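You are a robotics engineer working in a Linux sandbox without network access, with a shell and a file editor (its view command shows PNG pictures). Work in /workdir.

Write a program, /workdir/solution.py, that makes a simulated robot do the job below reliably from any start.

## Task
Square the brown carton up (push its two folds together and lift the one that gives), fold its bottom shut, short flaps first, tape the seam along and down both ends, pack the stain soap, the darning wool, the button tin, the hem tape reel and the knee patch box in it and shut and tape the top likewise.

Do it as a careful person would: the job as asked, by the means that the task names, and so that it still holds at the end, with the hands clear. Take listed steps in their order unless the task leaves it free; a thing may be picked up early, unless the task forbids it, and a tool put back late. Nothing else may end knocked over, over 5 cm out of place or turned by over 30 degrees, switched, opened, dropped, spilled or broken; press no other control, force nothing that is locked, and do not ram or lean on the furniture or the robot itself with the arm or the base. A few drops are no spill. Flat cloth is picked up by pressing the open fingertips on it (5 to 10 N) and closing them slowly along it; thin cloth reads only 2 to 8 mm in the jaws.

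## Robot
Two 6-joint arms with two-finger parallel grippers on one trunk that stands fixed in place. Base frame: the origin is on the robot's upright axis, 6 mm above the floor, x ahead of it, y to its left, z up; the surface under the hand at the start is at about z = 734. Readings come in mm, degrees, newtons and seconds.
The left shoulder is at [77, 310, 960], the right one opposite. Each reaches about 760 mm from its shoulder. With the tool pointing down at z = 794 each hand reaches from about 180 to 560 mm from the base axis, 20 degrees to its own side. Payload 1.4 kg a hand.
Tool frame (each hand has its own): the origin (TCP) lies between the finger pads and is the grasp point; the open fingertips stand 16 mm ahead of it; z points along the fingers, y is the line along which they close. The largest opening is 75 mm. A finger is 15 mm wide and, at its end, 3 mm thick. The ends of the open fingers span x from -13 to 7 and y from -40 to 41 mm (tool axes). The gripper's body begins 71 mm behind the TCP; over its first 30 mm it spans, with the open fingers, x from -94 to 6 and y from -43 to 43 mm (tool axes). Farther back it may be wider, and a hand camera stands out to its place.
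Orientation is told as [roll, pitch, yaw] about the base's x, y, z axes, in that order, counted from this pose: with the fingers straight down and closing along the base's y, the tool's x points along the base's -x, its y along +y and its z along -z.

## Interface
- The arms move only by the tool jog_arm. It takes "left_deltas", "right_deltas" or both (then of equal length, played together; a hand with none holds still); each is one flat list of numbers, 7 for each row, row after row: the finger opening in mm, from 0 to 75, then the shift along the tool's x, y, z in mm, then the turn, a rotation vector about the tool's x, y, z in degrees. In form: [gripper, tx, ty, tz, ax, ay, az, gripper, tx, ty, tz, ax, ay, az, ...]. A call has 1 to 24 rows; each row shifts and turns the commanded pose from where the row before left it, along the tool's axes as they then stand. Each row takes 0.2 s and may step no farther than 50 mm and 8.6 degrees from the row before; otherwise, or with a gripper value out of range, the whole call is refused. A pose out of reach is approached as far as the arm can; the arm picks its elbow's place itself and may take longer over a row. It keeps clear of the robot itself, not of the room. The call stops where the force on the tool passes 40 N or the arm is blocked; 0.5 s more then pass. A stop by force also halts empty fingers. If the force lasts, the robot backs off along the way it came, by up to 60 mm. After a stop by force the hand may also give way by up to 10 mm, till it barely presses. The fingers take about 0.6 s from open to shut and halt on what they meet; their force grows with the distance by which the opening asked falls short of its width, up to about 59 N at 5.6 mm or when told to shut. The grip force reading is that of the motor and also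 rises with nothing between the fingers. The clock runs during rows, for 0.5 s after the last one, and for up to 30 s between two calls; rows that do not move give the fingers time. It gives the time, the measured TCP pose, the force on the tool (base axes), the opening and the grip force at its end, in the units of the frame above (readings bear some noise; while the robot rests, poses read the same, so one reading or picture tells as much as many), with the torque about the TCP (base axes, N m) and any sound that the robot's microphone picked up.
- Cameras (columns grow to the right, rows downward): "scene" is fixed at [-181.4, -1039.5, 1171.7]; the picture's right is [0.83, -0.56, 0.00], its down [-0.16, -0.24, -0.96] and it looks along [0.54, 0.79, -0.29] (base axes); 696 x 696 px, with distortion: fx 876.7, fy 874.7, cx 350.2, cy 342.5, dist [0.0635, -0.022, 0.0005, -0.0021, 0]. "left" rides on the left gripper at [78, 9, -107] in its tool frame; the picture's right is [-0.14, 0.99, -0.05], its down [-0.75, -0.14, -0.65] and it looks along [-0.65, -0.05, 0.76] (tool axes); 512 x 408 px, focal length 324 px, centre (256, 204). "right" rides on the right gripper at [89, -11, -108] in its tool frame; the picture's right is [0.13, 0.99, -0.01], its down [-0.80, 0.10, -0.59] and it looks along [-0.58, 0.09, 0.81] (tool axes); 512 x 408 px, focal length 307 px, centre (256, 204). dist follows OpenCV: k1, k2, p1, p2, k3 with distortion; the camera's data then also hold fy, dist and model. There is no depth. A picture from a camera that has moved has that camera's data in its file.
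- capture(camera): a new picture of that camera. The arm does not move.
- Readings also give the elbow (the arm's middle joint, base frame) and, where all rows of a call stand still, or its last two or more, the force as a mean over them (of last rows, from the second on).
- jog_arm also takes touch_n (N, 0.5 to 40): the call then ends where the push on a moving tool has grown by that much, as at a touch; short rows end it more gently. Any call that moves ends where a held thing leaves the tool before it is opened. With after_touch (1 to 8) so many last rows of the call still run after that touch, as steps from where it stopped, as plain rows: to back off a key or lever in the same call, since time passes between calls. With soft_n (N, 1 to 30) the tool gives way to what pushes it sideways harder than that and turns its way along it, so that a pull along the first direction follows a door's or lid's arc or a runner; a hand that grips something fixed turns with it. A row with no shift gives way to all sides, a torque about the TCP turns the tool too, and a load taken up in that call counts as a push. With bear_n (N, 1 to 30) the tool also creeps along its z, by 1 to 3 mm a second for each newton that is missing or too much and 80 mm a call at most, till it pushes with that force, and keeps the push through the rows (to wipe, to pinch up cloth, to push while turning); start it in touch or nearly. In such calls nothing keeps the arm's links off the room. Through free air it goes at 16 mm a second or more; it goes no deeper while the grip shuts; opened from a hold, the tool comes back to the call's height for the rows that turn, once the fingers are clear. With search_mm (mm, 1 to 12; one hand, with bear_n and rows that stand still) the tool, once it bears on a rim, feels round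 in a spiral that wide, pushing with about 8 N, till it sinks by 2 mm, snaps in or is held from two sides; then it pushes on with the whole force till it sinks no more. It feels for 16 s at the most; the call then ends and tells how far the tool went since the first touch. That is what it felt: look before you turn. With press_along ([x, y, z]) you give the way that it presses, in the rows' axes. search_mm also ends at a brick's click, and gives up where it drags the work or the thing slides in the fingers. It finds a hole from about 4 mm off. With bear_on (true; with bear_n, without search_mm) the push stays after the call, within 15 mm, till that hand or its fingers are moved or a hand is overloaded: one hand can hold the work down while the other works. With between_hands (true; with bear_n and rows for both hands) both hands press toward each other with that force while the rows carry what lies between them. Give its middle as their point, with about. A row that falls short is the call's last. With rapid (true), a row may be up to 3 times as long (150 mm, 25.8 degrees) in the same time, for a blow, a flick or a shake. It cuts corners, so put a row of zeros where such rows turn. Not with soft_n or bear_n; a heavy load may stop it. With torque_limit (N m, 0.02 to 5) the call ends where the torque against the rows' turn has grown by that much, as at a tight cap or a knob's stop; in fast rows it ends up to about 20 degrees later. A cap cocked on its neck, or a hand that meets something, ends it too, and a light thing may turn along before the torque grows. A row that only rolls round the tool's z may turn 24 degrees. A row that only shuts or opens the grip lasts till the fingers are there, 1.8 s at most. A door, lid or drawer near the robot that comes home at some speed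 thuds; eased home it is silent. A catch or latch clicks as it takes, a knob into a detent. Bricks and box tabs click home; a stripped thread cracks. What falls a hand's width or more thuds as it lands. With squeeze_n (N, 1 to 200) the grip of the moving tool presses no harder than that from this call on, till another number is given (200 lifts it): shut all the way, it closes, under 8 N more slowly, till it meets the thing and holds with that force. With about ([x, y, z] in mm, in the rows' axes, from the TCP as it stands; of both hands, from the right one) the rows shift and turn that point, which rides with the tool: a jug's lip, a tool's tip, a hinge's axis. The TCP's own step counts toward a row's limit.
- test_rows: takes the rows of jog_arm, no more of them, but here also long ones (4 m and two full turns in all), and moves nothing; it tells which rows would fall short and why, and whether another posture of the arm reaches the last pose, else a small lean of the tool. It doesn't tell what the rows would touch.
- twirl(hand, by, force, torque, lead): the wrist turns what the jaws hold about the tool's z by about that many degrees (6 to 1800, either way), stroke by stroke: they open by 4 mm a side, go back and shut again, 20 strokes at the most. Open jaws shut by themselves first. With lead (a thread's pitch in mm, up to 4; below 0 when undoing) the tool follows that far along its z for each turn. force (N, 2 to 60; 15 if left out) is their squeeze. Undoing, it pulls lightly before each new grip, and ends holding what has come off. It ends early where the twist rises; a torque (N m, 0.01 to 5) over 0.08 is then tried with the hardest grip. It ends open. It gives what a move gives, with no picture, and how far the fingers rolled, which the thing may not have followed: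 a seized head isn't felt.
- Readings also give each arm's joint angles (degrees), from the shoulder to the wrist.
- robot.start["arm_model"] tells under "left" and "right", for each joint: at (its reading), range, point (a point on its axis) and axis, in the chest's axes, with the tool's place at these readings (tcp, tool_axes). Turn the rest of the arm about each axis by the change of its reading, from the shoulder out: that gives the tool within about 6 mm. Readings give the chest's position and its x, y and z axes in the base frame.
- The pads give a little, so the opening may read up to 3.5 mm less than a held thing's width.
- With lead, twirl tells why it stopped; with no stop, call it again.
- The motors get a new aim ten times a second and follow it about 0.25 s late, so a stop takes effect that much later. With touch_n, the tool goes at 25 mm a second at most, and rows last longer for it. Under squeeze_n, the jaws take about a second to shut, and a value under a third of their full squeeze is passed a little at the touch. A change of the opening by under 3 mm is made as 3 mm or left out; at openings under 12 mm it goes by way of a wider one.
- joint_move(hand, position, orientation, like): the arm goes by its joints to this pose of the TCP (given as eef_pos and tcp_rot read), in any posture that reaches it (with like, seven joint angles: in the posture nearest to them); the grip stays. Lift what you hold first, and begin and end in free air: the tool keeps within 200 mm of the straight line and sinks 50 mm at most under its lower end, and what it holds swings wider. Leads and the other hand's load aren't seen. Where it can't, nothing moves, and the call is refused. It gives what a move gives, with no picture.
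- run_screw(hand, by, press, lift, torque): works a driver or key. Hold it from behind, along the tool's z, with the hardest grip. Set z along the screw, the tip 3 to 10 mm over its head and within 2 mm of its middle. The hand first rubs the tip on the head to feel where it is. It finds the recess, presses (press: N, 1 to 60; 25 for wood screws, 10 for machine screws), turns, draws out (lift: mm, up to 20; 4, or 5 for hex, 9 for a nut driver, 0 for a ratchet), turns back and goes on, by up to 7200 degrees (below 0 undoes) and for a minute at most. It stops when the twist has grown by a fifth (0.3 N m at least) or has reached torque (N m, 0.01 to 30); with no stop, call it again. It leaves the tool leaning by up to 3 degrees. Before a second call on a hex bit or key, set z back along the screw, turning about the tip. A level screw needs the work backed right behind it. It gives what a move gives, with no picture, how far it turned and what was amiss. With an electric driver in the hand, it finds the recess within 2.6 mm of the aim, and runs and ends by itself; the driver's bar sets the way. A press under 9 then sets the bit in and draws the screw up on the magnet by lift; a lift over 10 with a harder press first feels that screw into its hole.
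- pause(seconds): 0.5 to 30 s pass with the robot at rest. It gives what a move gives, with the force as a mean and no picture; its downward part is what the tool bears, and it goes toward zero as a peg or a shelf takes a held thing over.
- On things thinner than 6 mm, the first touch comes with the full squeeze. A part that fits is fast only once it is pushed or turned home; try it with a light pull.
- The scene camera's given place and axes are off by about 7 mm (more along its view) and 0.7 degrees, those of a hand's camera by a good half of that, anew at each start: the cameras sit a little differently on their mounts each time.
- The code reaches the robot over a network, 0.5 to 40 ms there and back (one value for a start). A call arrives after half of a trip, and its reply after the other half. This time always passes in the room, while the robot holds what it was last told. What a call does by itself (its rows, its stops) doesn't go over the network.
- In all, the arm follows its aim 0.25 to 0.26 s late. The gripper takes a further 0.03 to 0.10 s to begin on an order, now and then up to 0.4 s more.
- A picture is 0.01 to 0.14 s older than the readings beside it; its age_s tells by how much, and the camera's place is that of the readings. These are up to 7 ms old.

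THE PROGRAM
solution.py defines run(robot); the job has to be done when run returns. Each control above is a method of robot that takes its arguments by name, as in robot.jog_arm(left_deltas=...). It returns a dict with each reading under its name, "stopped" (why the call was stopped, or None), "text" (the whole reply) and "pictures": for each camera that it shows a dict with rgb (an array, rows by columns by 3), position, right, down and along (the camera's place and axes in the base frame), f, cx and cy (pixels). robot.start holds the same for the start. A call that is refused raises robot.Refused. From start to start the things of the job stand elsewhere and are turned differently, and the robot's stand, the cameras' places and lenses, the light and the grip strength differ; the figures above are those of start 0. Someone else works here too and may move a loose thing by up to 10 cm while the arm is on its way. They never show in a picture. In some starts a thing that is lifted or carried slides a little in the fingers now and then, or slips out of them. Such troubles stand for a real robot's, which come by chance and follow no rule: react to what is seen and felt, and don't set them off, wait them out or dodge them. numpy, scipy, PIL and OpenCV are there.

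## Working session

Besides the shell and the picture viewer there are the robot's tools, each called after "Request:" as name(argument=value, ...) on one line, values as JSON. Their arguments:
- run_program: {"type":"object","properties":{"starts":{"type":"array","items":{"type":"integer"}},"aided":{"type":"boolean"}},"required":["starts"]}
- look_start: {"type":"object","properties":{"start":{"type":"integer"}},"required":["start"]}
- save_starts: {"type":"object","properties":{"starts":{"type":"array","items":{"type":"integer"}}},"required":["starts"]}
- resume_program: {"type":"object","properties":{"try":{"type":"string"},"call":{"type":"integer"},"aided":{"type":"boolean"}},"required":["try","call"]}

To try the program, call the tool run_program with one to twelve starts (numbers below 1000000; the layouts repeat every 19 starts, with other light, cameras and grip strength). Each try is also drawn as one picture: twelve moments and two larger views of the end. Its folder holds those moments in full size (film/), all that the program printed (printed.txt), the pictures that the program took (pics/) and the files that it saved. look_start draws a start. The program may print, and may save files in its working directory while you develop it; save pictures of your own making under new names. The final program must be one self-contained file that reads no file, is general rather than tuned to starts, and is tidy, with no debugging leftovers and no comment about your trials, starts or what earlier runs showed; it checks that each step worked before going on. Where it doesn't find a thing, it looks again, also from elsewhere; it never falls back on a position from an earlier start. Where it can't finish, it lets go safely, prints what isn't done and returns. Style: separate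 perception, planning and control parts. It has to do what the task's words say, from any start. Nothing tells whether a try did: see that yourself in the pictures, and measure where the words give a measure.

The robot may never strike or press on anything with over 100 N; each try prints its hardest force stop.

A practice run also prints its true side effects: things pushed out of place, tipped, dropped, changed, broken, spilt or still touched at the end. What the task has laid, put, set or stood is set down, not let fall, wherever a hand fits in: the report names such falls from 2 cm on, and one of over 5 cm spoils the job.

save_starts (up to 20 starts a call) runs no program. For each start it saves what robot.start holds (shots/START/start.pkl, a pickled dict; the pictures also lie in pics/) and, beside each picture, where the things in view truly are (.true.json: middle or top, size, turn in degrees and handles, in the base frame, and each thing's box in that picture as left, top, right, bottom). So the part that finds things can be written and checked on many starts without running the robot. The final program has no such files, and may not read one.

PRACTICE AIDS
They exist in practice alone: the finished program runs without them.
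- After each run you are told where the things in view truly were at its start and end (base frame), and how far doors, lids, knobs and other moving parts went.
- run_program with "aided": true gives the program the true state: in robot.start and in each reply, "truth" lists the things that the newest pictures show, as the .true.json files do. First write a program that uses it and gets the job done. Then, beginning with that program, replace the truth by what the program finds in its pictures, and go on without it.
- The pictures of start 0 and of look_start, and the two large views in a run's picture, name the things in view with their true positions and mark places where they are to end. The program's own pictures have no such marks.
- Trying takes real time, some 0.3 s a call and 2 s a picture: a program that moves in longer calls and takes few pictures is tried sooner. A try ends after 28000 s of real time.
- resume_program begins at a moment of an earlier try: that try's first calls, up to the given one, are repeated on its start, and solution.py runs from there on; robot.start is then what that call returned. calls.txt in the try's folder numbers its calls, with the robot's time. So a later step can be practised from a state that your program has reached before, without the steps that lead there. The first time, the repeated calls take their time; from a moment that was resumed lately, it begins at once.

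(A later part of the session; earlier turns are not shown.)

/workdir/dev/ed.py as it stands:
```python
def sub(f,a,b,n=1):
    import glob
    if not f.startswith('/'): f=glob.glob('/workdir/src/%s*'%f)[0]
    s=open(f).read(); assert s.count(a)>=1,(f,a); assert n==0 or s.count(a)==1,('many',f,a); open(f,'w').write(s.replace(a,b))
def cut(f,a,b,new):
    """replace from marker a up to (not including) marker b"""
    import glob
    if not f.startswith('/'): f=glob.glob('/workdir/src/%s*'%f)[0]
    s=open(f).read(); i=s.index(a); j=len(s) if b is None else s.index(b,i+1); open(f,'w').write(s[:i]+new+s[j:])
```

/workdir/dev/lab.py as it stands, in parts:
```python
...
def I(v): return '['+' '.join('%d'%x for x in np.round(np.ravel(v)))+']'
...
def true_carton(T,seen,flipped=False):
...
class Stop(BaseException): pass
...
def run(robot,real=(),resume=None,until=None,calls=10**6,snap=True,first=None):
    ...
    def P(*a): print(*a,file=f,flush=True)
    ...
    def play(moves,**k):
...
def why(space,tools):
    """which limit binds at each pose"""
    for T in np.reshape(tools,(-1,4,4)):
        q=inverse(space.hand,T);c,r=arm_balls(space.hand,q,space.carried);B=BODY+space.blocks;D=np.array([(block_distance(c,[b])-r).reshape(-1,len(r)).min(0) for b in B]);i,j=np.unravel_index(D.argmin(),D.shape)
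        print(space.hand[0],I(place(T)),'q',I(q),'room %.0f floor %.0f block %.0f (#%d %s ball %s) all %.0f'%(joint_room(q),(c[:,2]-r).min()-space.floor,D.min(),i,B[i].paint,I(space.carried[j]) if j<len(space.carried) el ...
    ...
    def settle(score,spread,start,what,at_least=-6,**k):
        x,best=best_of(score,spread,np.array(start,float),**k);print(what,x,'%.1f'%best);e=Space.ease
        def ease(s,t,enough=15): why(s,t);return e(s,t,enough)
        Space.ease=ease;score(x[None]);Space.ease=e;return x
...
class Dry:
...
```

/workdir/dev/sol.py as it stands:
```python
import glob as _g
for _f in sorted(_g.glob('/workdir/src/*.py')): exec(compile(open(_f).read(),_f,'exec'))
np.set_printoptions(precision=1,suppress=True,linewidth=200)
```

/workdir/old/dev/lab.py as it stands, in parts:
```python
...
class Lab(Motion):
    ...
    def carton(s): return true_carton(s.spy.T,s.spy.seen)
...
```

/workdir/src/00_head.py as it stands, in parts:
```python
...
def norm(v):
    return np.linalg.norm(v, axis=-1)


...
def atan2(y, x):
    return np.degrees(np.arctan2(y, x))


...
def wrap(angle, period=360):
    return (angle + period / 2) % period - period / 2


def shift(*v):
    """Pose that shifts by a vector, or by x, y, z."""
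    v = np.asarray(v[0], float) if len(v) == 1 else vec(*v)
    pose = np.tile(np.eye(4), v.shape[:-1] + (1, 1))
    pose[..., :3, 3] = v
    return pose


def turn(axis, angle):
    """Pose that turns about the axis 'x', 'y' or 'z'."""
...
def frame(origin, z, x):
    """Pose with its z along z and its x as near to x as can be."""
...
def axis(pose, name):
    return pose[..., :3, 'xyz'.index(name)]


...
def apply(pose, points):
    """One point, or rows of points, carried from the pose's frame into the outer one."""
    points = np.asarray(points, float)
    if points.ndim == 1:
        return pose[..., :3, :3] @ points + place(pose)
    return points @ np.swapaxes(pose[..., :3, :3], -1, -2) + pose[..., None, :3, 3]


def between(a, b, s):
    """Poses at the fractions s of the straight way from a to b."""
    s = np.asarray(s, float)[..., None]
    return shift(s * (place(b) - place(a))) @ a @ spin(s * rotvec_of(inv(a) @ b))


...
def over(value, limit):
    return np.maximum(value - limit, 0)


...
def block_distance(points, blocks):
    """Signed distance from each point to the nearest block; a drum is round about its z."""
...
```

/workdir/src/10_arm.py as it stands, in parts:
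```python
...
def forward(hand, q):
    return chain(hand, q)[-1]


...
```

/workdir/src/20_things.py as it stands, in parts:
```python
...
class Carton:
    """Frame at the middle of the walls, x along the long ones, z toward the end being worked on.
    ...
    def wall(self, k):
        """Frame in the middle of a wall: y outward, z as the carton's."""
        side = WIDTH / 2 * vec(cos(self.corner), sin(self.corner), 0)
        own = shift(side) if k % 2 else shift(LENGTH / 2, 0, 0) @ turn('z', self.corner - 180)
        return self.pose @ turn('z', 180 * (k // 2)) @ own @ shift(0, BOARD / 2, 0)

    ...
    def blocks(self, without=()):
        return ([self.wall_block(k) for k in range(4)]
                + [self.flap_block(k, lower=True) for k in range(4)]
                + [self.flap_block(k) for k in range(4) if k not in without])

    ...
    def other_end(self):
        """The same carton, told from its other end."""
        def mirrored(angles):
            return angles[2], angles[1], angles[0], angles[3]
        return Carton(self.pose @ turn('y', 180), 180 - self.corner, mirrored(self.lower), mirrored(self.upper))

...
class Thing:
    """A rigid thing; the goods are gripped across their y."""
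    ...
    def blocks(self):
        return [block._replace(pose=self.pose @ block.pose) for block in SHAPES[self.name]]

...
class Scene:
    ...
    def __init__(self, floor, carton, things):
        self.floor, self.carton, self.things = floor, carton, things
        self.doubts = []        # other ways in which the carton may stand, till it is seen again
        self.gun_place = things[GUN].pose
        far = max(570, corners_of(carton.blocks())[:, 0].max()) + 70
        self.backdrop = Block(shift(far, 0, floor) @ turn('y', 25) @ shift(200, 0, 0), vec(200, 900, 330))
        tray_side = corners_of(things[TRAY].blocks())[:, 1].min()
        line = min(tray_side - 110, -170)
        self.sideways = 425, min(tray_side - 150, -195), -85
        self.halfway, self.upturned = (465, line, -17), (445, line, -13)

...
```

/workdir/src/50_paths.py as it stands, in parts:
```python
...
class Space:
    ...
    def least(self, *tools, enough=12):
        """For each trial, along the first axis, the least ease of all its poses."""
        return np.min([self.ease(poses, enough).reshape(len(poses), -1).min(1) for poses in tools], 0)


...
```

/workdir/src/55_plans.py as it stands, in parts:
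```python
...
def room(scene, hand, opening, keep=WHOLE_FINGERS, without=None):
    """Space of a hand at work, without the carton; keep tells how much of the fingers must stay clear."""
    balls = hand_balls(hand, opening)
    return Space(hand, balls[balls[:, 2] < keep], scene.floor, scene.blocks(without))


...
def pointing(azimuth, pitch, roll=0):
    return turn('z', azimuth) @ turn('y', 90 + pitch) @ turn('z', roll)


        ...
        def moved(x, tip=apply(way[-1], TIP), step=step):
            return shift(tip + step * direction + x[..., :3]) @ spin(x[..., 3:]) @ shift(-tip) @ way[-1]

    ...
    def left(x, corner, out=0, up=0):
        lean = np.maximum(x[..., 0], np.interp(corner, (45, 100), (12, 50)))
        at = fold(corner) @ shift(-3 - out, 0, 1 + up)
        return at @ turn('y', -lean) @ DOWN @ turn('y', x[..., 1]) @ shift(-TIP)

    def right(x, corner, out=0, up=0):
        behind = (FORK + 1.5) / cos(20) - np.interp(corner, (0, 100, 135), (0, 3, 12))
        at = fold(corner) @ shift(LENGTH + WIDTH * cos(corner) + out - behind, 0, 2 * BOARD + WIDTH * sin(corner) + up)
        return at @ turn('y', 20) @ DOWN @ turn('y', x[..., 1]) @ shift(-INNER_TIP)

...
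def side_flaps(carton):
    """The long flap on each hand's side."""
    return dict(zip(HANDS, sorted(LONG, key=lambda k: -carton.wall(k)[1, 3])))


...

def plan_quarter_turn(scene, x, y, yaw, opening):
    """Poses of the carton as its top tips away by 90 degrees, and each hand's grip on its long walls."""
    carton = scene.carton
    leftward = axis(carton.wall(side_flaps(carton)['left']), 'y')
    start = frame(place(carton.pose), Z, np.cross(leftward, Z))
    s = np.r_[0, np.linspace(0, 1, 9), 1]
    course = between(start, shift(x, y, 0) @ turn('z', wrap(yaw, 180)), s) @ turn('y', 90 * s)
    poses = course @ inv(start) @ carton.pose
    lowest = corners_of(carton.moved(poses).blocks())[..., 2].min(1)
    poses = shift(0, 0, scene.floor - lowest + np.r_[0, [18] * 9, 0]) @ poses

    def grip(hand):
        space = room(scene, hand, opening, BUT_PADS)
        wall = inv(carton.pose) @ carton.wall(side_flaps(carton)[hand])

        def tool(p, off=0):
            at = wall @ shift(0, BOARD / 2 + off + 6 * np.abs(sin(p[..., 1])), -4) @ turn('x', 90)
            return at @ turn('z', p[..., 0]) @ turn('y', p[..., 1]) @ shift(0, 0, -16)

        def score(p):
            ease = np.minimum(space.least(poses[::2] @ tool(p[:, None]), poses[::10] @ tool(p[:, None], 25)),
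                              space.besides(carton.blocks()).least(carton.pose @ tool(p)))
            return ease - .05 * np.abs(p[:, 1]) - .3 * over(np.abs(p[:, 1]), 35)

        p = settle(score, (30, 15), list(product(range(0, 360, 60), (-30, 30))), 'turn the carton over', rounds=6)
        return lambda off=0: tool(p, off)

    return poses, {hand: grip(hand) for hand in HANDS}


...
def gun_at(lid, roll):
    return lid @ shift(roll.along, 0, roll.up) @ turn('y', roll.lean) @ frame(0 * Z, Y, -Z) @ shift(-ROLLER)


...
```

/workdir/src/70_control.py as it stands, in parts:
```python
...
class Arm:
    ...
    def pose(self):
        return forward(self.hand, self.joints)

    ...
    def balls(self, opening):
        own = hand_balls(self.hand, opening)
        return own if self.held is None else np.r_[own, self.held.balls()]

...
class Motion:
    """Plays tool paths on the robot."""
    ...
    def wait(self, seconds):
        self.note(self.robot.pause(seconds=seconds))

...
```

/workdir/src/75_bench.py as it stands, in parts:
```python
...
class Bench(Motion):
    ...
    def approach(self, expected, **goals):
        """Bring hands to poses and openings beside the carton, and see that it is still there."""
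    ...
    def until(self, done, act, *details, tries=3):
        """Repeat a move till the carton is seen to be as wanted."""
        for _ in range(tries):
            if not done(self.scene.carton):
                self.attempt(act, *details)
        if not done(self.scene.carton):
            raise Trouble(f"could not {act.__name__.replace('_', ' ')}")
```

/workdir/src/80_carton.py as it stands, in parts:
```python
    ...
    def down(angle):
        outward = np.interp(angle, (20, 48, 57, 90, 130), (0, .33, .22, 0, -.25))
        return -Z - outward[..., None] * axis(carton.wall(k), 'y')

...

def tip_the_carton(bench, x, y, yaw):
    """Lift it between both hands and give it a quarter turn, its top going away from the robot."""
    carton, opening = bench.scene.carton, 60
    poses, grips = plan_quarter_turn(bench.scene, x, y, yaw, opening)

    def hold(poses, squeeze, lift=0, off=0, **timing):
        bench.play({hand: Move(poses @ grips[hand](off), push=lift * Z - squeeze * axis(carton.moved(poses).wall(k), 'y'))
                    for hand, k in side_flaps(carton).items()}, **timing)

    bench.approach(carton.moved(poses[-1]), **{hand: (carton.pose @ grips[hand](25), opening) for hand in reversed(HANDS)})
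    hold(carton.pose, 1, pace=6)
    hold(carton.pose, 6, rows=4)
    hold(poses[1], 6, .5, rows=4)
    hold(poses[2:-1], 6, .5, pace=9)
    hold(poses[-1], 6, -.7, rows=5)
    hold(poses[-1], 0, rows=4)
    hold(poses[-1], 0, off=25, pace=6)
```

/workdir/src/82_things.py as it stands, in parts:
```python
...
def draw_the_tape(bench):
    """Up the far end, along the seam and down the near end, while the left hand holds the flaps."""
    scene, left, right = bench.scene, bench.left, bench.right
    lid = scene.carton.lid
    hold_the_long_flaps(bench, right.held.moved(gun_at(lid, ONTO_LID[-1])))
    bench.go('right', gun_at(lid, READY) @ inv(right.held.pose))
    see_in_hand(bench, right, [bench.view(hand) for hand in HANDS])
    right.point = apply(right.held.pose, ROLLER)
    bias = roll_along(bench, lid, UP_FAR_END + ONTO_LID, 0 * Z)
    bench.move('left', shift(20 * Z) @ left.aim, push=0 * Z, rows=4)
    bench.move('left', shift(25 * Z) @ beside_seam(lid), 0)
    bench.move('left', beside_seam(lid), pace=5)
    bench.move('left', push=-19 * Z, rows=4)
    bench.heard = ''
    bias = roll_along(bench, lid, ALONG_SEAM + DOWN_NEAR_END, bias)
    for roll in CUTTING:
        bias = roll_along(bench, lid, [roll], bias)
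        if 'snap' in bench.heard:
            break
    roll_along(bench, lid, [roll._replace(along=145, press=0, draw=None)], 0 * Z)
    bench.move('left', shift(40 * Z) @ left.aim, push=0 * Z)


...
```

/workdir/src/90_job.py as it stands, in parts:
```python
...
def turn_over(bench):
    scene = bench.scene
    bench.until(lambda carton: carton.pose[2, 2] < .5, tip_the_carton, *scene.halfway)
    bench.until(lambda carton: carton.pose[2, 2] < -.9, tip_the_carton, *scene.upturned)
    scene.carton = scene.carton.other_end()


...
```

View /workdir/runs/054_start7/film.png

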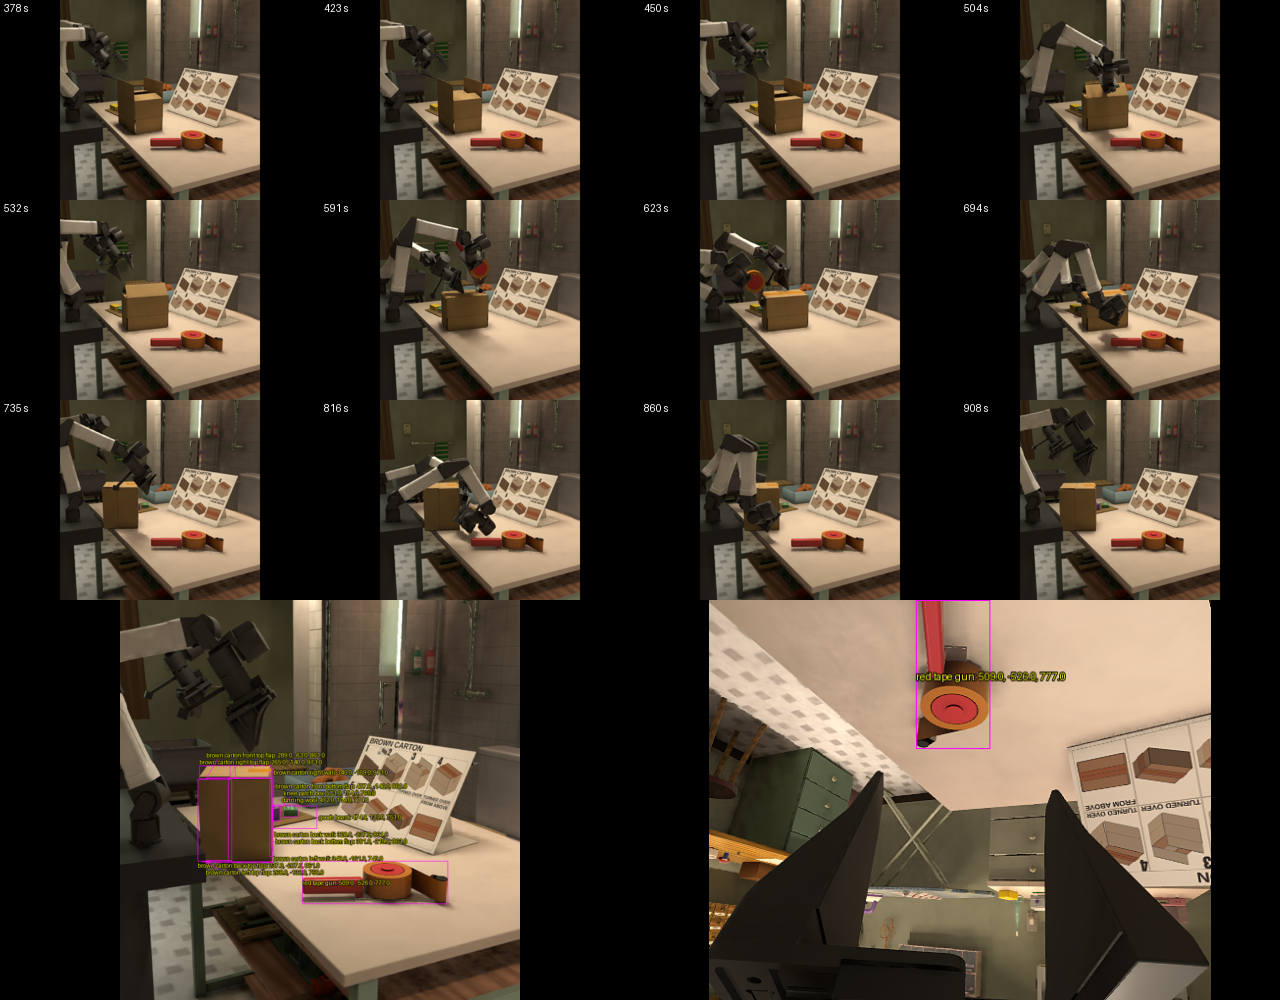

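```bash
cd /workdir
cat > /tmp/e.py <<'E'
from ed import *
cut('55','def plan_quarter_turn','\n\n# ====','''def plan_turning_over(scene):
    """Course of an axle through the long walls, on which the carton hangs closed end down, and the hands at its ends."""
    carton, (x, y, yaw) = scene.carton, scene.upturned
    leftward = axis(carton.wall(side_flaps(carton)['left']), 'y')
    start = frame(apply(carton.pose, (0, 0, -42)), Z, np.cross(leftward, Z))
    end = shift(x, y, scene.floor + 42 + (HEIGHT + BOARD) / 2) @ turn('z', yaw)
    share = np.r_[0, np.linspace(0, 1, 9), 1]
    course = between(start, end, share)
    course[1:-1, 2, 3] = scene.floor + 175
    by = wrap(atan2(*apply(inv(start) @ carton.pose, (0, 0, 0))[[0, 2]]), 720)
    by = 180 - by

    def grip(hand, side):
        space = room(scene, hand, 0, BUT_PADS)

        def tool(p, k, off=0):
            at = course[k] @ shift(0, side * (WIDTH / 2 + BOARD + 2 + off), 0)
            return at @ pointing(p[..., 0] - 90 * side, p[..., 1], p[..., 2] - side * 180 * share[k]) @ shift(-TIP)

        def score(p):
            ease = space.least(tool(p[:, None], [0, 1, 3, 5, 7, 9, 10]), tool(p[:, None], [0, 10], 25))
            return ease - .15 * norm(p[:, :2]) - over(norm(p[:, :2]), 35)

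        p = settle(score, (15, 10, 30), [(0, 10, roll) for roll in range(0, 360, 60)], 'turn the carton over', rounds=6)
        return lambda *where: tool(p, *where)

    upturned = carton.moved(end @ turn('y', by) @ inv(start) @ carton.pose)
    return course, {'left': grip('left', 1), 'right': grip('right', -1)}, upturned
''')
sub('55',"""    by = wrap(atan2(*apply(inv(start) @ carton.pose, (0, 0, 0))[[0, 2]]), 720)
    by = 180 - by
""","""    by = 180 - atan2(*axis(inv(start) @ carton.pose, 'z')[::2])
""")
cut('80','def tip_the_carton',None,'''def turn_the_carton_over(bench):
    """Lift it between the fingertips of both hands; their roll and its own weight bring the closed end down."""
    course, tools, upturned = plan_turning_over(bench.scene)

    def hold(k, squeeze, lift=0, off=0, **timing):
        bench.play({hand: Move(tools[hand](k, off), push=lift * Z - side * squeeze * axis(course[k], 'y'))
                    for hand, side in zip(HANDS, (1, -1))}, **timing)

    bench.approach(upturned, **{hand: (tools[hand](0, 25), 0) for hand in reversed(HANDS)})
    hold(0, 1, pace=6)
    hold(0, 8, rows=4)
    hold(slice(1, -1), 8, .5, pace=12, rest=8)
    hold(-1, 8, -1, pace=6, rest=2)
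    hold(-1, 0, rows=5)
    hold(-1, 0, off=25, pace=6)
''')
cut('90',"    bench.until(lambda carton: carton.pose[2, 2] < .5","    scene.carton = scene.carton.other_end()","    bench.until(lambda carton: carton.pose[2, 2] < -.9, turn_the_carton_over)\n")
sub('20',"self.halfway, self.upturned = (465, line, -17), (445, line, -13)","self.upturned = 445, line, -13")
E
dev/py /tmp/e.py; cat > /tmp/a.py <<'E'
from lab import *
fp=sol.free_path
def f(space,a,b,**k):
    try: return fp(space,a,b,**k)
    except Trouble:
        why(space,forward(space.hand,np.array([a,b])));pickle.dump((space,a,b),open('/tmp/fp.pkl','wb'));raise Stop
sol.free_path=f;row=Arm.row;sol.FRICTION=sol.FRICTION*1e-3
def free(s,aim,opening,push): s.weight=0;return row(s,aim,opening,0*push)
Arm.row=free
run(Dry(int(sys.argv[1]),open('/tmp/x','w')))
E
dev/py /tmp/a.py 7; dev/use "until='6step',calls=640"
```

```text
r [278 -163 1065] q [-8 -21 41 58 61 83] room 27 floor 112 block -12 (#20 card ball [-142 17 58 14]) all -12
r [455 -520 852] q [-30 28 12 21 4 -8] room 67 floor 79 block 39 (#3 None ball 6) all 39
```

Request:
resume_program(try="053_start7", call=342, aided=true)

```text
start 7: the program ran to its end; ended at 860 s after 65 calls; force stops 0; side effects: parcel back bottom is still touched; parcel front bottom is still touched; picture: runs/055_start7/film.png
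truly, at the start (base frame, mm): brown carton middle [497.0, -123.0, 749.0], turned -88.0 degrees; stain soap middle [374.0, 167.0, 768.0], turned 13.0 degrees; brown carton inside top [452.0, -125.0, 826.0], turned -88.0 degrees; darning wool middle [472.0, 114.0, 774.0], turned 96.0 degrees; button tin middle [396.0, 86.0, 767.0], turned 166.0 degrees; hem tape reel middle [459.0, 180.0, 768.0], turned -138.0 degrees; knee patch box middle [573.0, 154.0, 765.0], turned 73.0 degrees; brown carton left bottom flap middle [411.0, -91.0, 756.0], turned to 0.0 degrees (shut 90.0, open 0.0); brown carton front bottom flap middle [408.0, -126.0, 749.0], turned to 0.0 degrees (shut 90.0, open 0.0); brown carton left wall middle [495.0, -88.0, 756.0], turned to 2.0 degrees (shut 90.0, open 0.0); brown carton back bottom flap middle [413.0, -276.0, 759.0], turned to 0.0 degrees (shut 90.0, open 0.0); brown carton right bottom flap middle [418.0, -311.0, 752.0], turned to -0.0 degrees (shut 90.0, open 0.0); brown carton back wall middle [502.0, -273.0, 759.0], turned to 178.0 degrees (shut 90.0, open 0.0); brown carton left top flap middle [580.0, -85.0, 756.0], turned to 0.0 degrees (shut 90.0, open 0.0); brown carton front top flap middle [585.0, -120.0, 749.0], turned to 0.0 degrees (shut 90.0, open 0.0); brown carton right wall middle [503.0, -308.0, 752.0], turned to 2.0 degrees (shut 90.0, open 0.0)
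truly, at the end (base frame, mm): brown carton middle [219.0, -53.0, 851.0], turned -3.0 degrees; darning wool middle [472.0, 114.0, 774.0], turned 96.0 degrees; button tin middle [396.0, 86.0, 767.0], turned 166.0 degrees; hem tape reel middle [459.0, 180.0, 768.0], turned -138.0 degrees; knee patch box middle [573.0, 154.0, 765.0], turned 73.0 degrees; brown carton back top flap middle [302.0, -207.0, 883.0], turned to 0.0 degrees (shut 90.0, open 0.0); brown carton left top flap middle [255.0, -128.0, 985.0], turned to 1.1 degrees (shut 90.0, open 0.0); brown carton back wall middle [220.0, -207.0, 849.0], turned to 92.5 degrees (shut 90.0, open 0.0); brown carton left wall middle [176.0, -128.0, 953.0], turned to 87.5 degrees (shut 90.0, open 0.0); brown carton back bottom flap middle [173.0, -169.0, 828.0], turned to 90.1 degrees (shut 90.0, open 0.0); brown carton front top flap middle [301.0, -54.0, 886.0], turned to 0.9 degrees (shut 90.0, open 0.0); brown carton right top flap middle [340.0, -133.0, 780.0], turned to 0.9 degrees (shut 90.0, open 0.0); brown carton front bottom flap middle [172.0, -92.0, 833.0], turned to 90.1 degrees (shut 90.0, open 0.0); goods board middle [474.0, 135.0, 751.0], turned -74.0 degrees; red tape gun middle [510.0, -523.0, 777.0], turned -22.0 degrees; brown carton right wall middle [262.0, -133.0, 747.0], turned to 87.5 degrees (shut 90.0, open 0.0)
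truly, parts that move: brown carton left bottom flap turns from 90 (shut) to 0 (open) degrees: 0 at the start, 0 to 90 on the way, 89.9 at the end; brown carton front bottom flap turns from 90 (shut) to 0 (open) degrees: 0 at the start, 0 to 90.3 on the way, 90.1 at the end; brown carton left wall turns from 90 (shut) to 0 (open) degrees: 2 at the start, 2 to 87.5 on the way, 87.5 at the end; brown carton back bottom flap turns from 90 (shut) to 0 (open) degrees: 0 at the start, 0 to 90.3 on the way, 90.1 at the end; brown carton right bottom flap turns from 90 (shut) to 0 (open) degrees: -0 at the start, -0 to 90.2 on the way, 89.8 at the end; brown carton back wall turns from 90 (shut) to 0 (open) degrees: 178 at the start, 92.5 to 178 on the way, 92.5 at the end; brown carton left top flap turns from 90 (shut) to 0 (open) degrees: 0 at the start, 0 to 1.1 on the way, 1.1 at the end; brown carton front top flap turns from 90 (shut) to 0 (open) degrees: 0 at the start, 0 to 2 on the way, 0.9 at the end
405 Not done: turn the carton over, pack the goods, fold the top shut, tape the top (could not turn the carton over).
```

```bash
cd /workdir; dev/sum 055; dev/seg 055 7 349 360 190 | sed -E 's/ sq8[0-9] u\[90 90 90 90\]//'
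```

```text
== /workdir/runs/055_start7
342 step; 342 turn_the_carton_over;  -> C[415 -163 861] y-101 t90 sq88 u[90 90 90 90]
363 turn_the_carton_over;  -> C[472 -176 861] y-101 t90 sq88 u[90 90 90 90]
384 turn_the_carton_over;  -> C[219 -130 850] y-3 t113 sq88 u[90 90 90 90]
!! Not done: turn the carton over, pack the goods, fold the top shut, tape the top (could not turn the carton ; END 407 sim 860 real 235 cpu 6; 
349 turn_the:189 C[446 -176 874] y176 t0 L[449 -97 838] m[2 2 -6] F[1 -1 0] g0 R[435 -254 828] m[5 -2 4] F[0 1 0] g0
350 turn_the:190 L[448 -99 838] m[2 4 -6] F[0 -7 0] g0 R[435 -253 828] m[5 -2 4] F[1 8 0] g0
353 turn_the:191 C[415 -164 955] y-178 t62 L[454 -93 919] m[9 2 4] F[0 -8 2] g0 R[428 -248 930] m[-1 0 -7] F[0 8 -1] g0
354 turn_the:192 C[407 -163 864] y-112 t89 L[449 -91 839] m[14 0 4] F[0 -8 0] g0 R[427 -246 849] m[0 -2 -7] F[-1 6 -2] g0
355 turn_the:193 C[410 -163 864] y-48 t93 L[455 -91 843] m[8 -1 0] F[1 -1 -1] g0 R[427 -246 848] m[0 -2 -6] F[-3 -1 -1] g0
356 turn_the:194 C[415 -163 861] y-100 t90 L[466 -70 832] m[3 2 10] F[0 2 0] g0 R[422 -272 846] m[-1 -1 -4] F[-3 -1 0] g0
357 back_off:61 L[475 -14 856] m[0 2 8] F[-1 2 -1] g0
359 go:43 L[324 59 1004] m[0 2 3] F[0 1 1] g75
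```

```bash
cd /workdir; grep -E "turn_the:19[12]" runs/055_start7/log.txt | sed -E 's/ sq8[0-9] u\[90 90 90 90\]//'; grep -E "tip_the_:19[23]" runs/054_start7/log.txt | sed -E 's/ sq8[0-9] u\[90 90 90 90\]//' | cut -c1-50
```

```text
353 turn_the:191 C[415 -164 955] y-178 t62 L[454 -93 919] m[9 2 4] F[0 -8 2] g0 R[428 -248 930] m[-1 0 -7] F[0 8 -1] g0
354 turn_the:192 C[407 -163 864] y-112 t89 L[449 -91 839] m[14 0 4] F[0 -8 0] g0 R[427 -246 849] m[0 -2 -7] F[-1 6 -2] g0
374 turn_the:191 C[470 -173 943] y174 t72 L[454 -93 917] m[10 1 6] F[0 -8 2] g0 R[430 -249 930] m[-3 0 -7] F[-2 7 0] g0
375 turn_the:192 C[471 -176 861] y-99 t90 L[453 -93 851] m[10 2 -9] F[0 -8 -1] g0 R[429 -250 854] m[-2 1 -11] F[1 8 -3] g0
395 turn_the:191 C[404 -165 959] y174 t53 L[452 -93 922] m[12 2 1] F[0 -7 1] g0 R[429 -249 924] m[-2 0 -1] F[0 7 1] g0
396 turn_the:192 C[413 -167 911] y175 t50 L[457 -96 860] m[6 5 -17] F[0 -7 -5] g0 R[435 -251 861] m[-8 2 -18] F[-1 7 -4] g0
352 tip_the_:192 C[448 -175 886] y174 t1 L[450 -97
354 tip_the_:193 C[439 -166 879] y-13 t113 L[483 -
374 tip_the_:192 C[373 -140 879] y-110 t90 L[400 -
376 tip_the_:193 C[349 -158 861] y-113 t90 L[453 -
394 tip_the_:192 C[354 -160 877] y-89 t91 L[385 -8
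396 tip_the_:193 C[362 -165 861] y-107 t90 L[455 -
416 tip_the_:192 C[369 -165 877] y-93 t90 L[391 -8
418 tip_the_:193 C[346 -164 861] y-111 t90 L[450 -
```

```bash
cd /workdir; cat > dev/x1.py <<'E'
course, tools, upturned = plan_turning_over(bench.scene)
import lab
c0=bench.scene.carton
def ang():
    c=lab.true_carton(spy.T,spy.seen);z=axis(c.pose,'z')
    return '%.0f %s %s'%(atan2(z[0],z[2]),lab.I(apply(inv(c.pose),b.left.tip)[::2]),lab.I(apply(inv(c.pose),b.right.tip)[::2]))
def hold(k, squeeze, lift=0, off=0, **timing):
    Motion.play(bench,{hand: Move(tools[hand](k, off), push=lift * Z - side * squeeze * axis(course[k], 'y')) for hand, side in zip(HANDS, (1, -1))}, **timing);P('>',k,ang())
bench.approach(upturned, **{hand: (tools[hand](0, 25), 0) for hand in reversed(HANDS)})
P('>',[axis(inv(course[0])@tools[h](0),'z') for h in HANDS])
hold(0, 1, pace=6);hold(0, 8, rows=4)
hold(1,8,.5)
for i in range(3): b.wait(.5);P('>',ang())
for k in range(2,10): hold(k,8,.5)
for i in range(8): b.wait(.5);P('>',ang())
raise Stop
E
dev/use "first=open('/workdir/dev/x1.py').read()"
```

```text
(no output)
```

Request:
resume_program(try="053_start7", call=342, aided=true)

```text
start 7: the program ran to its end; ended at 722 s after 28 calls; force stops 0; side effects: parcel is still touched; parcel back is still touched; picture: runs/056_start7/film.png
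truly, at the start (base frame, mm): brown carton middle [497.0, -123.0, 749.0], turned -88.0 degrees; stain soap middle [374.0, 167.0, 768.0], turned 13.0 degrees; brown carton inside top [452.0, -125.0, 826.0], turned -88.0 degrees; darning wool middle [472.0, 114.0, 774.0], turned 96.0 degrees; button tin middle [396.0, 86.0, 767.0], turned 166.0 degrees; hem tape reel middle [459.0, 180.0, 768.0], turned -138.0 degrees; knee patch box middle [573.0, 154.0, 765.0], turned 73.0 degrees; brown carton left bottom flap middle [411.0, -91.0, 756.0], turned to 0.0 degrees (shut 90.0, open 0.0); brown carton front bottom flap middle [408.0, -126.0, 749.0], turned to 0.0 degrees (shut 90.0, open 0.0); brown carton left wall middle [495.0, -88.0, 756.0], turned to 2.0 degrees (shut 90.0, open 0.0); brown carton back bottom flap middle [413.0, -276.0, 759.0], turned to 0.0 degrees (shut 90.0, open 0.0); brown carton right bottom flap middle [418.0, -311.0, 752.0], turned to -0.0 degrees (shut 90.0, open 0.0); brown carton back wall middle [502.0, -273.0, 759.0], turned to 178.0 degrees (shut 90.0, open 0.0); brown carton left top flap middle [580.0, -85.0, 756.0], turned to 0.0 degrees (shut 90.0, open 0.0); brown carton front top flap middle [585.0, -120.0, 749.0], turned to 0.0 degrees (shut 90.0, open 0.0); brown carton right wall middle [503.0, -308.0, 752.0], turned to 2.0 degrees (shut 90.0, open 0.0)
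truly, at the end (base frame, mm): brown carton middle [440.0, -99.0, 894.0], turned -10.0 degrees; stain soap middle [374.0, 167.0, 768.0], turned 13.0 degrees; darning wool middle [472.0, 114.0, 774.0], turned 96.0 degrees; button tin middle [396.0, 86.0, 767.0], turned 166.0 degrees; brown carton back wall middle [420.0, -249.0, 920.0], turned to 92.5 degrees (shut 90.0, open 0.0); brown carton front top flap middle [447.0, -86.0, 982.0], turned to 1.3 degrees (shut 90.0, open 0.0); brown carton back top flap middle [428.0, -235.0, 1008.0], turned to -0.6 degrees (shut 90.0, open 0.0); brown carton back bottom flap middle [423.0, -220.0, 864.0], turned to 90.2 degrees (shut 90.0, open 0.0); brown carton front bottom flap middle [429.0, -144.0, 851.0], turned to 90.3 degrees (shut 90.0, open 0.0); brown carton right wall middle [540.0, -194.0, 901.0], turned to 87.5 degrees (shut 90.0, open 0.0); brown carton left wall middle [320.0, -154.0, 913.0], turned to 87.5 degrees (shut 90.0, open 0.0); brown carton left top flap middle [328.0, -140.0, 997.0], turned to 0.0 degrees (shut 90.0, open 0.0); brown carton right top flap middle [547.0, -180.0, 985.0], turned to -0.0 degrees (shut 90.0, open 0.0); goods board middle [474.0, 135.0, 751.0], turned -74.0 degrees; red tape gun middle [510.0, -523.0, 777.0], turned -22.0 degrees; carton leaflet middle [823.0, -141.0, 880.0], turned -76.0 degrees
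truly, parts that move: brown carton left bottom flap turns from 90 (shut) to 0 (open) degrees: 0 at the start, 0 to 0 on the way, 0 at the end; brown carton front bottom flap turns from 90 (shut) to 0 (open) degrees: 0 at the start, 0 to 90.3 on the way, 90.3 at the end; brown carton left wall turns from 90 (shut) to 0 (open) degrees: 2 at the start, 2 to 87.5 on the way, 87.5 at the end; brown carton back bottom flap turns from 90 (shut) to 0 (open) degrees: 0 at the start, 0 to 90.3 on the way, 90.2 at the end; brown carton right bottom flap turns from 90 (shut) to 0 (open) degrees: -0 at the start, -0 to 90.2 on the way, 90 at the end; brown carton back wall turns from 90 (shut) to 0 (open) degrees: 178 at the start, 92.5 to 178 on the way, 92.5 at the end; brown carton left top flap turns from 90 (shut) to 0 (open) degrees: 0 at the start, 0 to 0 on the way, 0 at the end; brown carton front top flap turns from 90 (shut) to 0 (open) degrees: 0 at the start, 0 to 2 on the way, 1.3 at the end
```

```bash
cd /workdir; grep "^>" runs/056_start7/log.txt
```

```text
> [array([ 0.1, -1. , -0.1]), array([ 0.1,  0.9, -0.3])]
> 0 0 [3 -36] [6 -45]
> 0 0 [2 -37] [5 -45]
> 1 1 [1 -36] [1 -27]
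> 2 [1 -36] [1 -26]
> 2 [1 -36] [1 -26]
> 2 [1 -36] [1 -26]
> 2 25 [-1 -34] [0 -18]
> 3 47 [-1 -33] [0 -16]
> 4 68 [-1 -30] [0 -14]
> 5 91 [1 -28] [1 -11]
> 6 116 [3 -27] [3 -10]
> 7 140 [5 -27] [6 -9]
> 8 163 [7 -28] [8 -9]
> 9 -175 [9 -28] [10 -10]
> -175 [9 -28] [11 -11]
> -175 [9 -28] [11 -11]
> -175 [9 -28] [11 -11]
> -175 [9 -28] [11 -11]
> -175 [9 -28] [11 -11]
> -175 [9 -28] [11 -11]
> -175 [9 -28] [11 -11]
> -175 [9 -28] [11 -11]
```

```bash
cd /workdir; cat > /tmp/e.py <<'E'
from ed import *
cut('55','def plan_turning_over','    def grip(hand, side)','''def plan_turning_over(scene):
    """Course of an axle through the long walls and the centre of weight, and the hands at its ends."""
    carton, (x, y, yaw) = scene.carton, scene.upturned
    leftward = axis(carton.wall(side_flaps(carton)['left']), 'y')
    start = frame(apply(carton.pose, (0, 0, -14)), Z, np.cross(leftward, Z))
    end = shift(x, y, scene.floor + 14 + (HEIGHT + BOARD) / 2) @ turn('z', yaw)
    by = 45 + wrap(135 - atan2(*axis(inv(start) @ carton.pose, 'z')[::2]))
    share = np.r_[0, np.linspace(0, 1, 9), 1]
    course = between(start, end, share)
    course[1:-1, 2, 3] = scene.floor + 190

''')
sub('55',"side * 180 * share[k]","side * by * share[k]")
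sub('80',"; their roll and its own weight bring the closed end down."," and roll them till its closed end is down.")
cut('80',"    hold(0, 8, rows=4)","    hold(-1, 0, rows=5)","""    hold(0, 14, rows=6)
    hold(1, 14, .5, pace=6)
    hold(slice(2, -1), 14, .5, pace=9)
    hold(-1, 12, -1, pace=6)
    hold(-1, 4, -2, rows=5)
""")
sub('82',"roll._replace(along=145,","roll._replace(along=155,")
E
dev/py /tmp/e.py; cat > /tmp/b.py <<'E'
from lab import *
c=Carton(shift(450,-170,874)@turn('z',176),90,(90,)*4)
g=Thing(GUN,np.eye(4));B=g.balls()
for r in DOWN_NEAR_END[-1:]+CUTTING+[CUTTING[-1]._replace(along=155)]:
    d=block_distance(apply(gun_at(c.lid,r),B[:,:3]),c.blocks())-B[:,3];print(r,d.min(),B[d.argmin()])
E
dev/py /tmp/b.py; dev/py dev/lab.py 7; dev/use "until='6step',calls=640"
```

```text
Roll(along=125.5, up=-42, lean=47, press=5.5, draw=-90) -5.811553955078125 [122. -24. -16.  14.]
Roll(along=125.5, up=-46, lean=41, press=5, draw=-90) -12.1522216796875 [122.   0. -16.  14.]
Roll(along=125.5, up=-49, lean=34, press=5, draw=-90) -14.59454345703125 [122.   0. -16.  14.]
Roll(along=125.5, up=-52, lean=26, press=5, draw=-90) -14.230194091796875 [122. -24. -16.  14.]
Roll(along=125.5, up=-54, lean=18, press=5, draw=-90) -14.996856689453125 [102. -24. -16.  14.]
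Roll(along=155, up=-54, lean=18, press=5, draw=-90) -14.502532958984375 [122.   0. -16.  14.]
7 END 706 sim 1398 real 29 cpu 27 29s ['The carton is packed and sealed.']
```

Request:
resume_program(try="053_start7", call=342, aided=true)

```text
start 7: the program ran to its end; ended at 1172 s after 210 calls; force stops 0; side effects: none; picture: runs/057_start7/film.png
truly, at the start (base frame, mm): brown carton middle [497.0, -123.0, 749.0], turned -88.0 degrees; stain soap middle [374.0, 167.0, 768.0], turned 13.0 degrees; brown carton inside top [452.0, -125.0, 826.0], turned -88.0 degrees; darning wool middle [472.0, 114.0, 774.0], turned 96.0 degrees; button tin middle [396.0, 86.0, 767.0], turned 166.0 degrees; hem tape reel middle [459.0, 180.0, 768.0], turned -138.0 degrees; knee patch box middle [573.0, 154.0, 765.0], turned 73.0 degrees; brown carton left bottom flap middle [411.0, -91.0, 756.0], turned to 0.0 degrees (shut 90.0, open 0.0); brown carton front bottom flap middle [408.0, -126.0, 749.0], turned to 0.0 degrees (shut 90.0, open 0.0); brown carton left wall middle [495.0, -88.0, 756.0], turned to 2.0 degrees (shut 90.0, open 0.0); brown carton back bottom flap middle [413.0, -276.0, 759.0], turned to 0.0 degrees (shut 90.0, open 0.0); brown carton right bottom flap middle [418.0, -311.0, 752.0], turned to -0.0 degrees (shut 90.0, open 0.0); brown carton back wall middle [502.0, -273.0, 759.0], turned to 178.0 degrees (shut 90.0, open 0.0); brown carton left top flap middle [580.0, -85.0, 756.0], turned to 0.0 degrees (shut 90.0, open 0.0); brown carton front top flap middle [585.0, -120.0, 749.0], turned to 0.0 degrees (shut 90.0, open 0.0); brown carton right wall middle [503.0, -308.0, 752.0], turned to 2.0 degrees (shut 90.0,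 open 0.0)
truly, at the end (base frame, mm): brown carton middle [493.0, -187.0, 800.0], turned -85.0 degrees; stain soap middle [446.0, -146.0, 769.0], turned 2.0 degrees; darning wool middle [471.0, -244.0, 775.0], turned 4.0 degrees; button tin middle [401.0, -256.0, 768.0], turned 93.0 degrees; knee patch box middle [385.0, -199.0, 777.0], turned 99.0 degrees; brown carton back top flap middle [340.0, -208.0, 889.0], turned to -1.0 degrees (shut 90.0, open 0.0); brown carton right top flap middle [427.0, -310.0, 885.0], turned to -1.4 degrees (shut 90.0, open 0.0); brown carton left top flap middle [406.0, -85.0, 885.0], turned to -1.5 degrees (shut 90.0, open 0.0); brown carton back wall middle [341.0, -208.0, 800.0], turned to 92.5 degrees (shut 90.0, open 0.0); brown carton right wall middle [427.0, -309.0, 800.0], turned to 87.5 degrees (shut 90.0, open 0.0); brown carton front top flap middle [494.0, -187.0, 889.0], turned to -1.4 degrees (shut 90.0, open 0.0); brown carton left wall middle [406.0, -86.0, 800.0], turned to 87.5 degrees (shut 90.0, open 0.0); brown carton back bottom flap middle [379.0, -204.0, 749.0], turned to 90.1 degrees (shut 90.0, open 0.0); brown carton right bottom flap middle [422.0, -271.0, 753.0], turned to 89.8 degrees (shut 90.0, open 0.0); goods board middle [474.0, 135.0, 751.0], turned -74.0 degrees; brown carton front bottom flap middle [455.0, -191.0, 749.0], turned to 90.1 degrees (shut 90.0, open 0.0)
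truly, parts that move: brown carton left bottom flap turns from 90 (shut) to 0 (open) degrees: 0 at the start, 0 to 90 on the way, 89.8 at the end; brown carton front bottom flap turns from 90 (shut) to 0 (open) degrees: 0 at the start, 0 to 90.3 on the way, 90.1 at the end; brown carton left wall turns from 90 (shut) to 0 (open) degrees: 2 at the start, 2 to 87.5 on the way, 87.5 at the end; brown carton back bottom flap turns from 90 (shut) to 0 (open) degrees: 0 at the start, 0 to 90.3 on the way, 90.1 at the end; brown carton right bottom flap turns from 90 (shut) to 0 (open) degrees: -0 at the start, -0 to 90.2 on the way, 89.8 at the end; brown carton back wall turns from 90 (shut) to 0 (open) degrees: 178 at the start, 92.5 to 178 on the way, 92.5 at the end; brown carton left top flap turns from 90 (shut) to 0 (open) degrees: 0 at the start, -4.3 to 0 on the way, -1.5 at the end; brown carton front top flap turns from 90 (shut) to 0 (open) degrees: 0 at the start, -6.1 to 2 on the way, -1.4 at the end
440 Setback: no posture was found to put the button tin in the carton.
441 Setback: no posture was found to put the button tin in the carton.
442 Setback: no posture was found to put the button tin in the carton.
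450 Setback: the button tin met something on its way down.
456 Setback: the button tin met something on its way down.
488 Setback: the hem tape reel met something on its way down.
```

```bash
cd /workdir; dev/sum 057; grep turn_the: runs/057_start7/log.txt | sed -E 's/ sq8[0-9] u\[90 90 90 90\]//' | head -16
```

```text
== /workdir/runs/057_start7
342 step; 342 turn_the_carton_over;  -> C[446 -168 800] y-8 t180 sq88 u[90 90 90 90]
365 step; 365 slide_the_carton;  -> C[423 -200 800] y96 t0 sq92 u[0 -1 0 1]
378 stain soap; 402 darning wool; 428 button tin; !! Setback: no posture was found to put the button tin in the carton.; 440 button tin; !! Setback: no posture was found to put the button tin in the carton.; 441 button tin; !! Setback: no posture was found to put the button tin in the carton.; 442 button tin; !! Setback: the button tin met something on its way down.; 450 button tin;   # 454 ['the right forearm leant on something, up to 4 N'];   # 455 ['the right forearm leant on something, up to 4 N'];   # 456 ['the right forearm leant on something, up to 5 N']; !! Setback: the button tin met something on its way down.; 456 button tin;   # 460 ['the right forearm leant on something, up to 6 N'];   # 461 ['the right forearm leant on something, up to 6 N']; 468 hem tape reel;   # 486 ['the right forearm leant on something, up to 8 N'];   # 487 ['the right forearm leant on something, up to 9 N'];   # 488 ['the right forearm leant on something, up to 9 N']; !! Setback: the hem tape reel met something on its way down.; 488 hem tape reel;   # 493 ['the right forearm leant on something, up to 5 N'];   # 494 ['the right forearm leant on something, up to 8 N'];   # 495 ['the right forearm leant on something, up to 8 N']; 500 knee patch box; 521 knee patch box;  -> C[417 -197 800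] y95 t0 sq92 u[-2 -1 -1 -1]
552 step; END 552 sim 1172 real 577 cpu 14; 
349 turn_the:189 C[446 -175 874] y176 t0 L[448 -97 864] m[3 2 -4] F[1 -2 0] g0 R[435 -254 857] m[5 -2 4] F[1 1 0] g0
350 turn_the:190 L[447 -99 865] m[4 4 -5] F[-1 -13 0] g0 R[436 -251 857] m[5 -5 3] F[1 13 1] g0
351 turn_the:191 C[438 -172 930] y2 t17 L[431 -100 900] m[20 5 38] F[-1 -10 4] g0 R[444 -244 954] m[-4 -12 -16] F[0 11 -1] g0
354 turn_the:192 C[434 -169 945] y18 t129 L[447 -98 910] m[16 7 28] F[0 -12 6] g0 R[429 -241 972] m[-3 -8 -34] F[2 10 -5] g0
355 turn_the:193 C[439 -170 824] y-5 t166 L[448 -96 802] m[15 4 12] F[-1 -10 1] g0 R[430 -246 832] m[-3 -2 -17] F[1 10 -4] g0
356 turn_the:194 C[442 -168 809] y-7 t176 L[453 -91 802] m[10 0 13] F[0 -4 0] g0 R[430 -249 815] m[-3 1 0] F[-1 3 -2] g0
357 turn_the:195 C[446 -168 800] y-8 t180 L[461 -90 807] m[2 -1 7] F[1 -1 1] g0 R[430 -249 815] m[-4 0 0] F[-2 -1 0] g0
358 turn_the:196 L[465 -66 798] m[4 -1 16] F[1 0 2] g0 R[425 -272 817] m[-4 -1 -2] F[-2 -1 0] g0
```

```bash
cd /workdir; dev/seg 057 7 378 468 150 | sed -E 's/ t0 sq9[0-9]//; s/ l\[[-0-9 ]*\]//' | grep -v "take:33\|still_there\|leant\|park\|take:23" | cut -c1-130
```

```text
378 == find_carton C[423 -200 800] y96 u[0 -1 0 1]
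MARK 378 stain soap sim 763 real 114
379 go:43 L[330 181 903] m[1 1 0] F[0 0 1] g75
380 == find_thing [374 167 768] y103
382 go:43 R[374 174 842] m[-2 0 -4] F[0 0 -1] g63
384 take:22 R[372 175 770] m[1 -2 -7] F[0 0 -1] g63
386 take:26 R[374 176 763] m[-1 -3 0] F[0 0 0] g45
389 take:34 R[370 170 821] m[2 4 17] F[0 0 3] g45 held[-1 1 0]
390 == find_held [371 162 825] y104 was [372 161 826] y104
392 go:43 R[445 -135 964] m[0 0 7] F[0 -1 4] g45 held[-2 0 1]
394 lay_down:49 C[421 -199 800] y95 u[-1 -1 0 1] R[443 -135 795] m[3 0 1] F[0 0 3] g45 held[-1 0 1]
395 lay_down:51 R[449 -136 773] m[0 -3 -2] F[1 0 1] g45 held[-1 -1 2]
396 lay_down:53 R[445 -139 765] m[4 1 5] F[0 0 -1] g45 held[-1 0 2]
397 lay_down:59 R[445 -140 765] m[4 1 0] F[1 0 0] g45 held[-1 1 2]
398 lay_down:61 R[445 -141 766] m[4 2 0] F[1 1 -1] g53
400 lay_down:62 R[446 -134 964] m[-1 -1 7] F[0 -1 2] g53
401 go:43 R[400 -166 903] m[1 0 1] F[0 0 0] g75
402 == find_thing [445 -147 769] y96
MARK 402 darning wool sim 818 real 173
403 go:43 L[423 123 909] m[1 -2 -1] F[-1 -1 2] g75
404 == find_thing [472 115 774] y-174
407 go:43 R[483 119 857] m[-4 -4 -7] F[1 1 -2] g69
409 take:22 R[480 116 780] m[-1 -1 -5] F[1 1 -1] g69
411 take:26 R[478 115 772] m[1 0 3] F[0 0 1] g53
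414 take:34 R[478 115 837] m[0 1 13] F[-1 -1 3] g53 held[-2 -1 -1]
415 == find_held [471 113 838] y6 was [473 114 839] y6
417 go:43 R[462 -251 973] m[-1 -4 4] F[0 -1 0] g53 held[-4 -3 0]
419 lay_down:49 C[421 -199 800] y95 u[-1 -1 -2 1] R[459 -255 802] m[1 1 1] F[1 0 0] g53 held[-2 -3 0]
420 lay_down:51 R[462 -254 779] m[-2 0 -2] F[1 0 -2] g53 held[-2 -3 1]
421 lay_down:53 R[459 -254 775] m[1 0 2] F[0 0 -4] g53 held[-2 -3 0]
422 lay_down:59 R[459 -254 776] m[1 0 0] F[1 0 -2] g53 held[-2 -3 0]
423 lay_down:61 R[459 -255 775] m[1 1 0] F[1 0 -1] g58
425 lay_down:62 R[462 -255 972] m[-2 0 5] F[0 0 0] g58
427 go:43 R[408 -245 912] m[0 0 2] F[0 0 0] g75
428 == find_thing [457 -250 775] y-85
MARK 428 button tin sim 879 real 237
429 go:43 L[354 108 900] m[0 0 -1] F[0 -1 2] g75
430 == find_thing [396 86 767] y166
432 go:43 R[402 85 839] m[1 1 0] F[0 0 0] g72
434 take:22 R[402 87 766] m[1 -1 -2] F[1 0 -1] g72
436 take:26 R[403 88 764] m[1 -1 0] F[0 0 0] g53
439 take:34 R[404 85 828] m[0 1 10] F[-1 -1 3] g53 held[-3 -2 -1]
440 == find_held [394 83 831] y-14 was [397 85 832] y1
!! Setback: no posture was found to put the button tin in the carton.
MARK 440 button tin sim 903 real 260
441 == find_held [394 83 831] y-14 was [394 83 831] y-14
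!! Setback: no posture was found to put the button tin in the carton.
MARK 441 button tin sim 903 real 260
442 == find_held [394 83 830] y-14 was [394 83 831] y-14
!! Setback: no posture was found to put the button tin in the carton.
MARK 442 button tin sim 903 real 260
443 == find_held [394 82 830] y-14 was [394 83 830] y-14
445 go:43 R[417 -276 967] m[-1 -5 4] F[0 -1 -2] g53 held[-1 -2 1]
447 lay_down:49 C[421 -199 800] y95 u[-1 -1 -3 1] R[413 -278 802] m[0 0 -5] F[1 0 -1] g53 held[0 -3 2]
448 lay_down:51 C[421 -200 800] y95 u[-1 -1 -11 1] R[415 -281 799] m[-9 -1 -28] F[2 -5 -18] g53 held[0 -2 2]
449 lay_down:53 R[416 -281 800] m[-10 -2 -28] F[2 -4 -20] g53 held[-1 -2 0]
450 lay_down:56 C[421 -200 800] y95 u[-1 -1 -1 1] R[417 -281 969] m[-2 0 2] F[0 0 0] g53 held[-1 -2 1]
!! Setback: the button tin met something on its way down.
MARK 450 button tin sim 928 real 294
451 == find_held [409 -275 972] y-82 was [410 -273 971] y-82
452 go:43 R[408 -276 966] m[0 -1 4] F[0 0 2] g53 held[1 1 0]
453 lay_down:49 C[421 -200 800] y95 u[-1 -1 -3 1] R[407 -278 796] m[1 2 -1] F[0 0 -1] g53 held[2 -1 -1]
454 lay_down:51 C[423 -209 800] y96 u[-1 -1 -2 1] R[416 -276 780] m[-9 -5 -10] F[0 -2 -9] g53 held[2 1 0]
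455 lay_down:53 C[423 -209 800] y96 u[-1 -1 -2 0] R[418 -270 777] m[-11 -11 -7] F[0 -3 -10] g53 held[1 0 0]
456 lay_down:56 R[409 -274 966] m[-1 -3 4] F[0 0 0] g53 held[0 0 -1]
!! Setback: the button tin met something on its way down.
MARK 456 button tin sim 943 real 318
457 == find_held [401 -268 968] y-83 was [401 -268 969] y-83
458 go:43 R[412 -277 970] m[0 -4 1] F[0 -1 -1] g53 held[0 0 0]
459 lay_down:49 R[410 -277 796] m[0 0 0] F[0 0 -1] g53 held[2 -1 1]
460 lay_down:51 C[425 -208 803] y96 t2 sq92 u[-1 -1 -2 -2] R[425 -270 775] m[-18 -11 -4] F[-1 -4 -9] g53 held[2 1 1]
461 lay_down:53 C[426 -211 800] y97 u[-1 -1 -2 -3] R[416 -276 768] m[-9 -4 3] F[-1 -1 -5] g53 held[2 2 1]
462 lay_down:59 R[416 -276 768] m[-9 -5 0] F[-1 -1 -2] g53 held[2 1 1]
463 lay_down:61 C[422 -213 800] y97 u[-1 -1 -2 -6] R[416 -275 767] m[-9 -5 0] F[-1 -1 -1] g62
465 lay_down:62 C[420 -211 800] y96 u[-1 -1 -2 -1] R[412 -279 967] m[0 -2 4] F[0 -1 -2] g62
467 go:43 R[351 -252 912] m[0 2 3] F[0 1 1] g75
468 == find_thing [406 -269 768] y-85
MARK 468 hem tape reel sim 970 real 350
```

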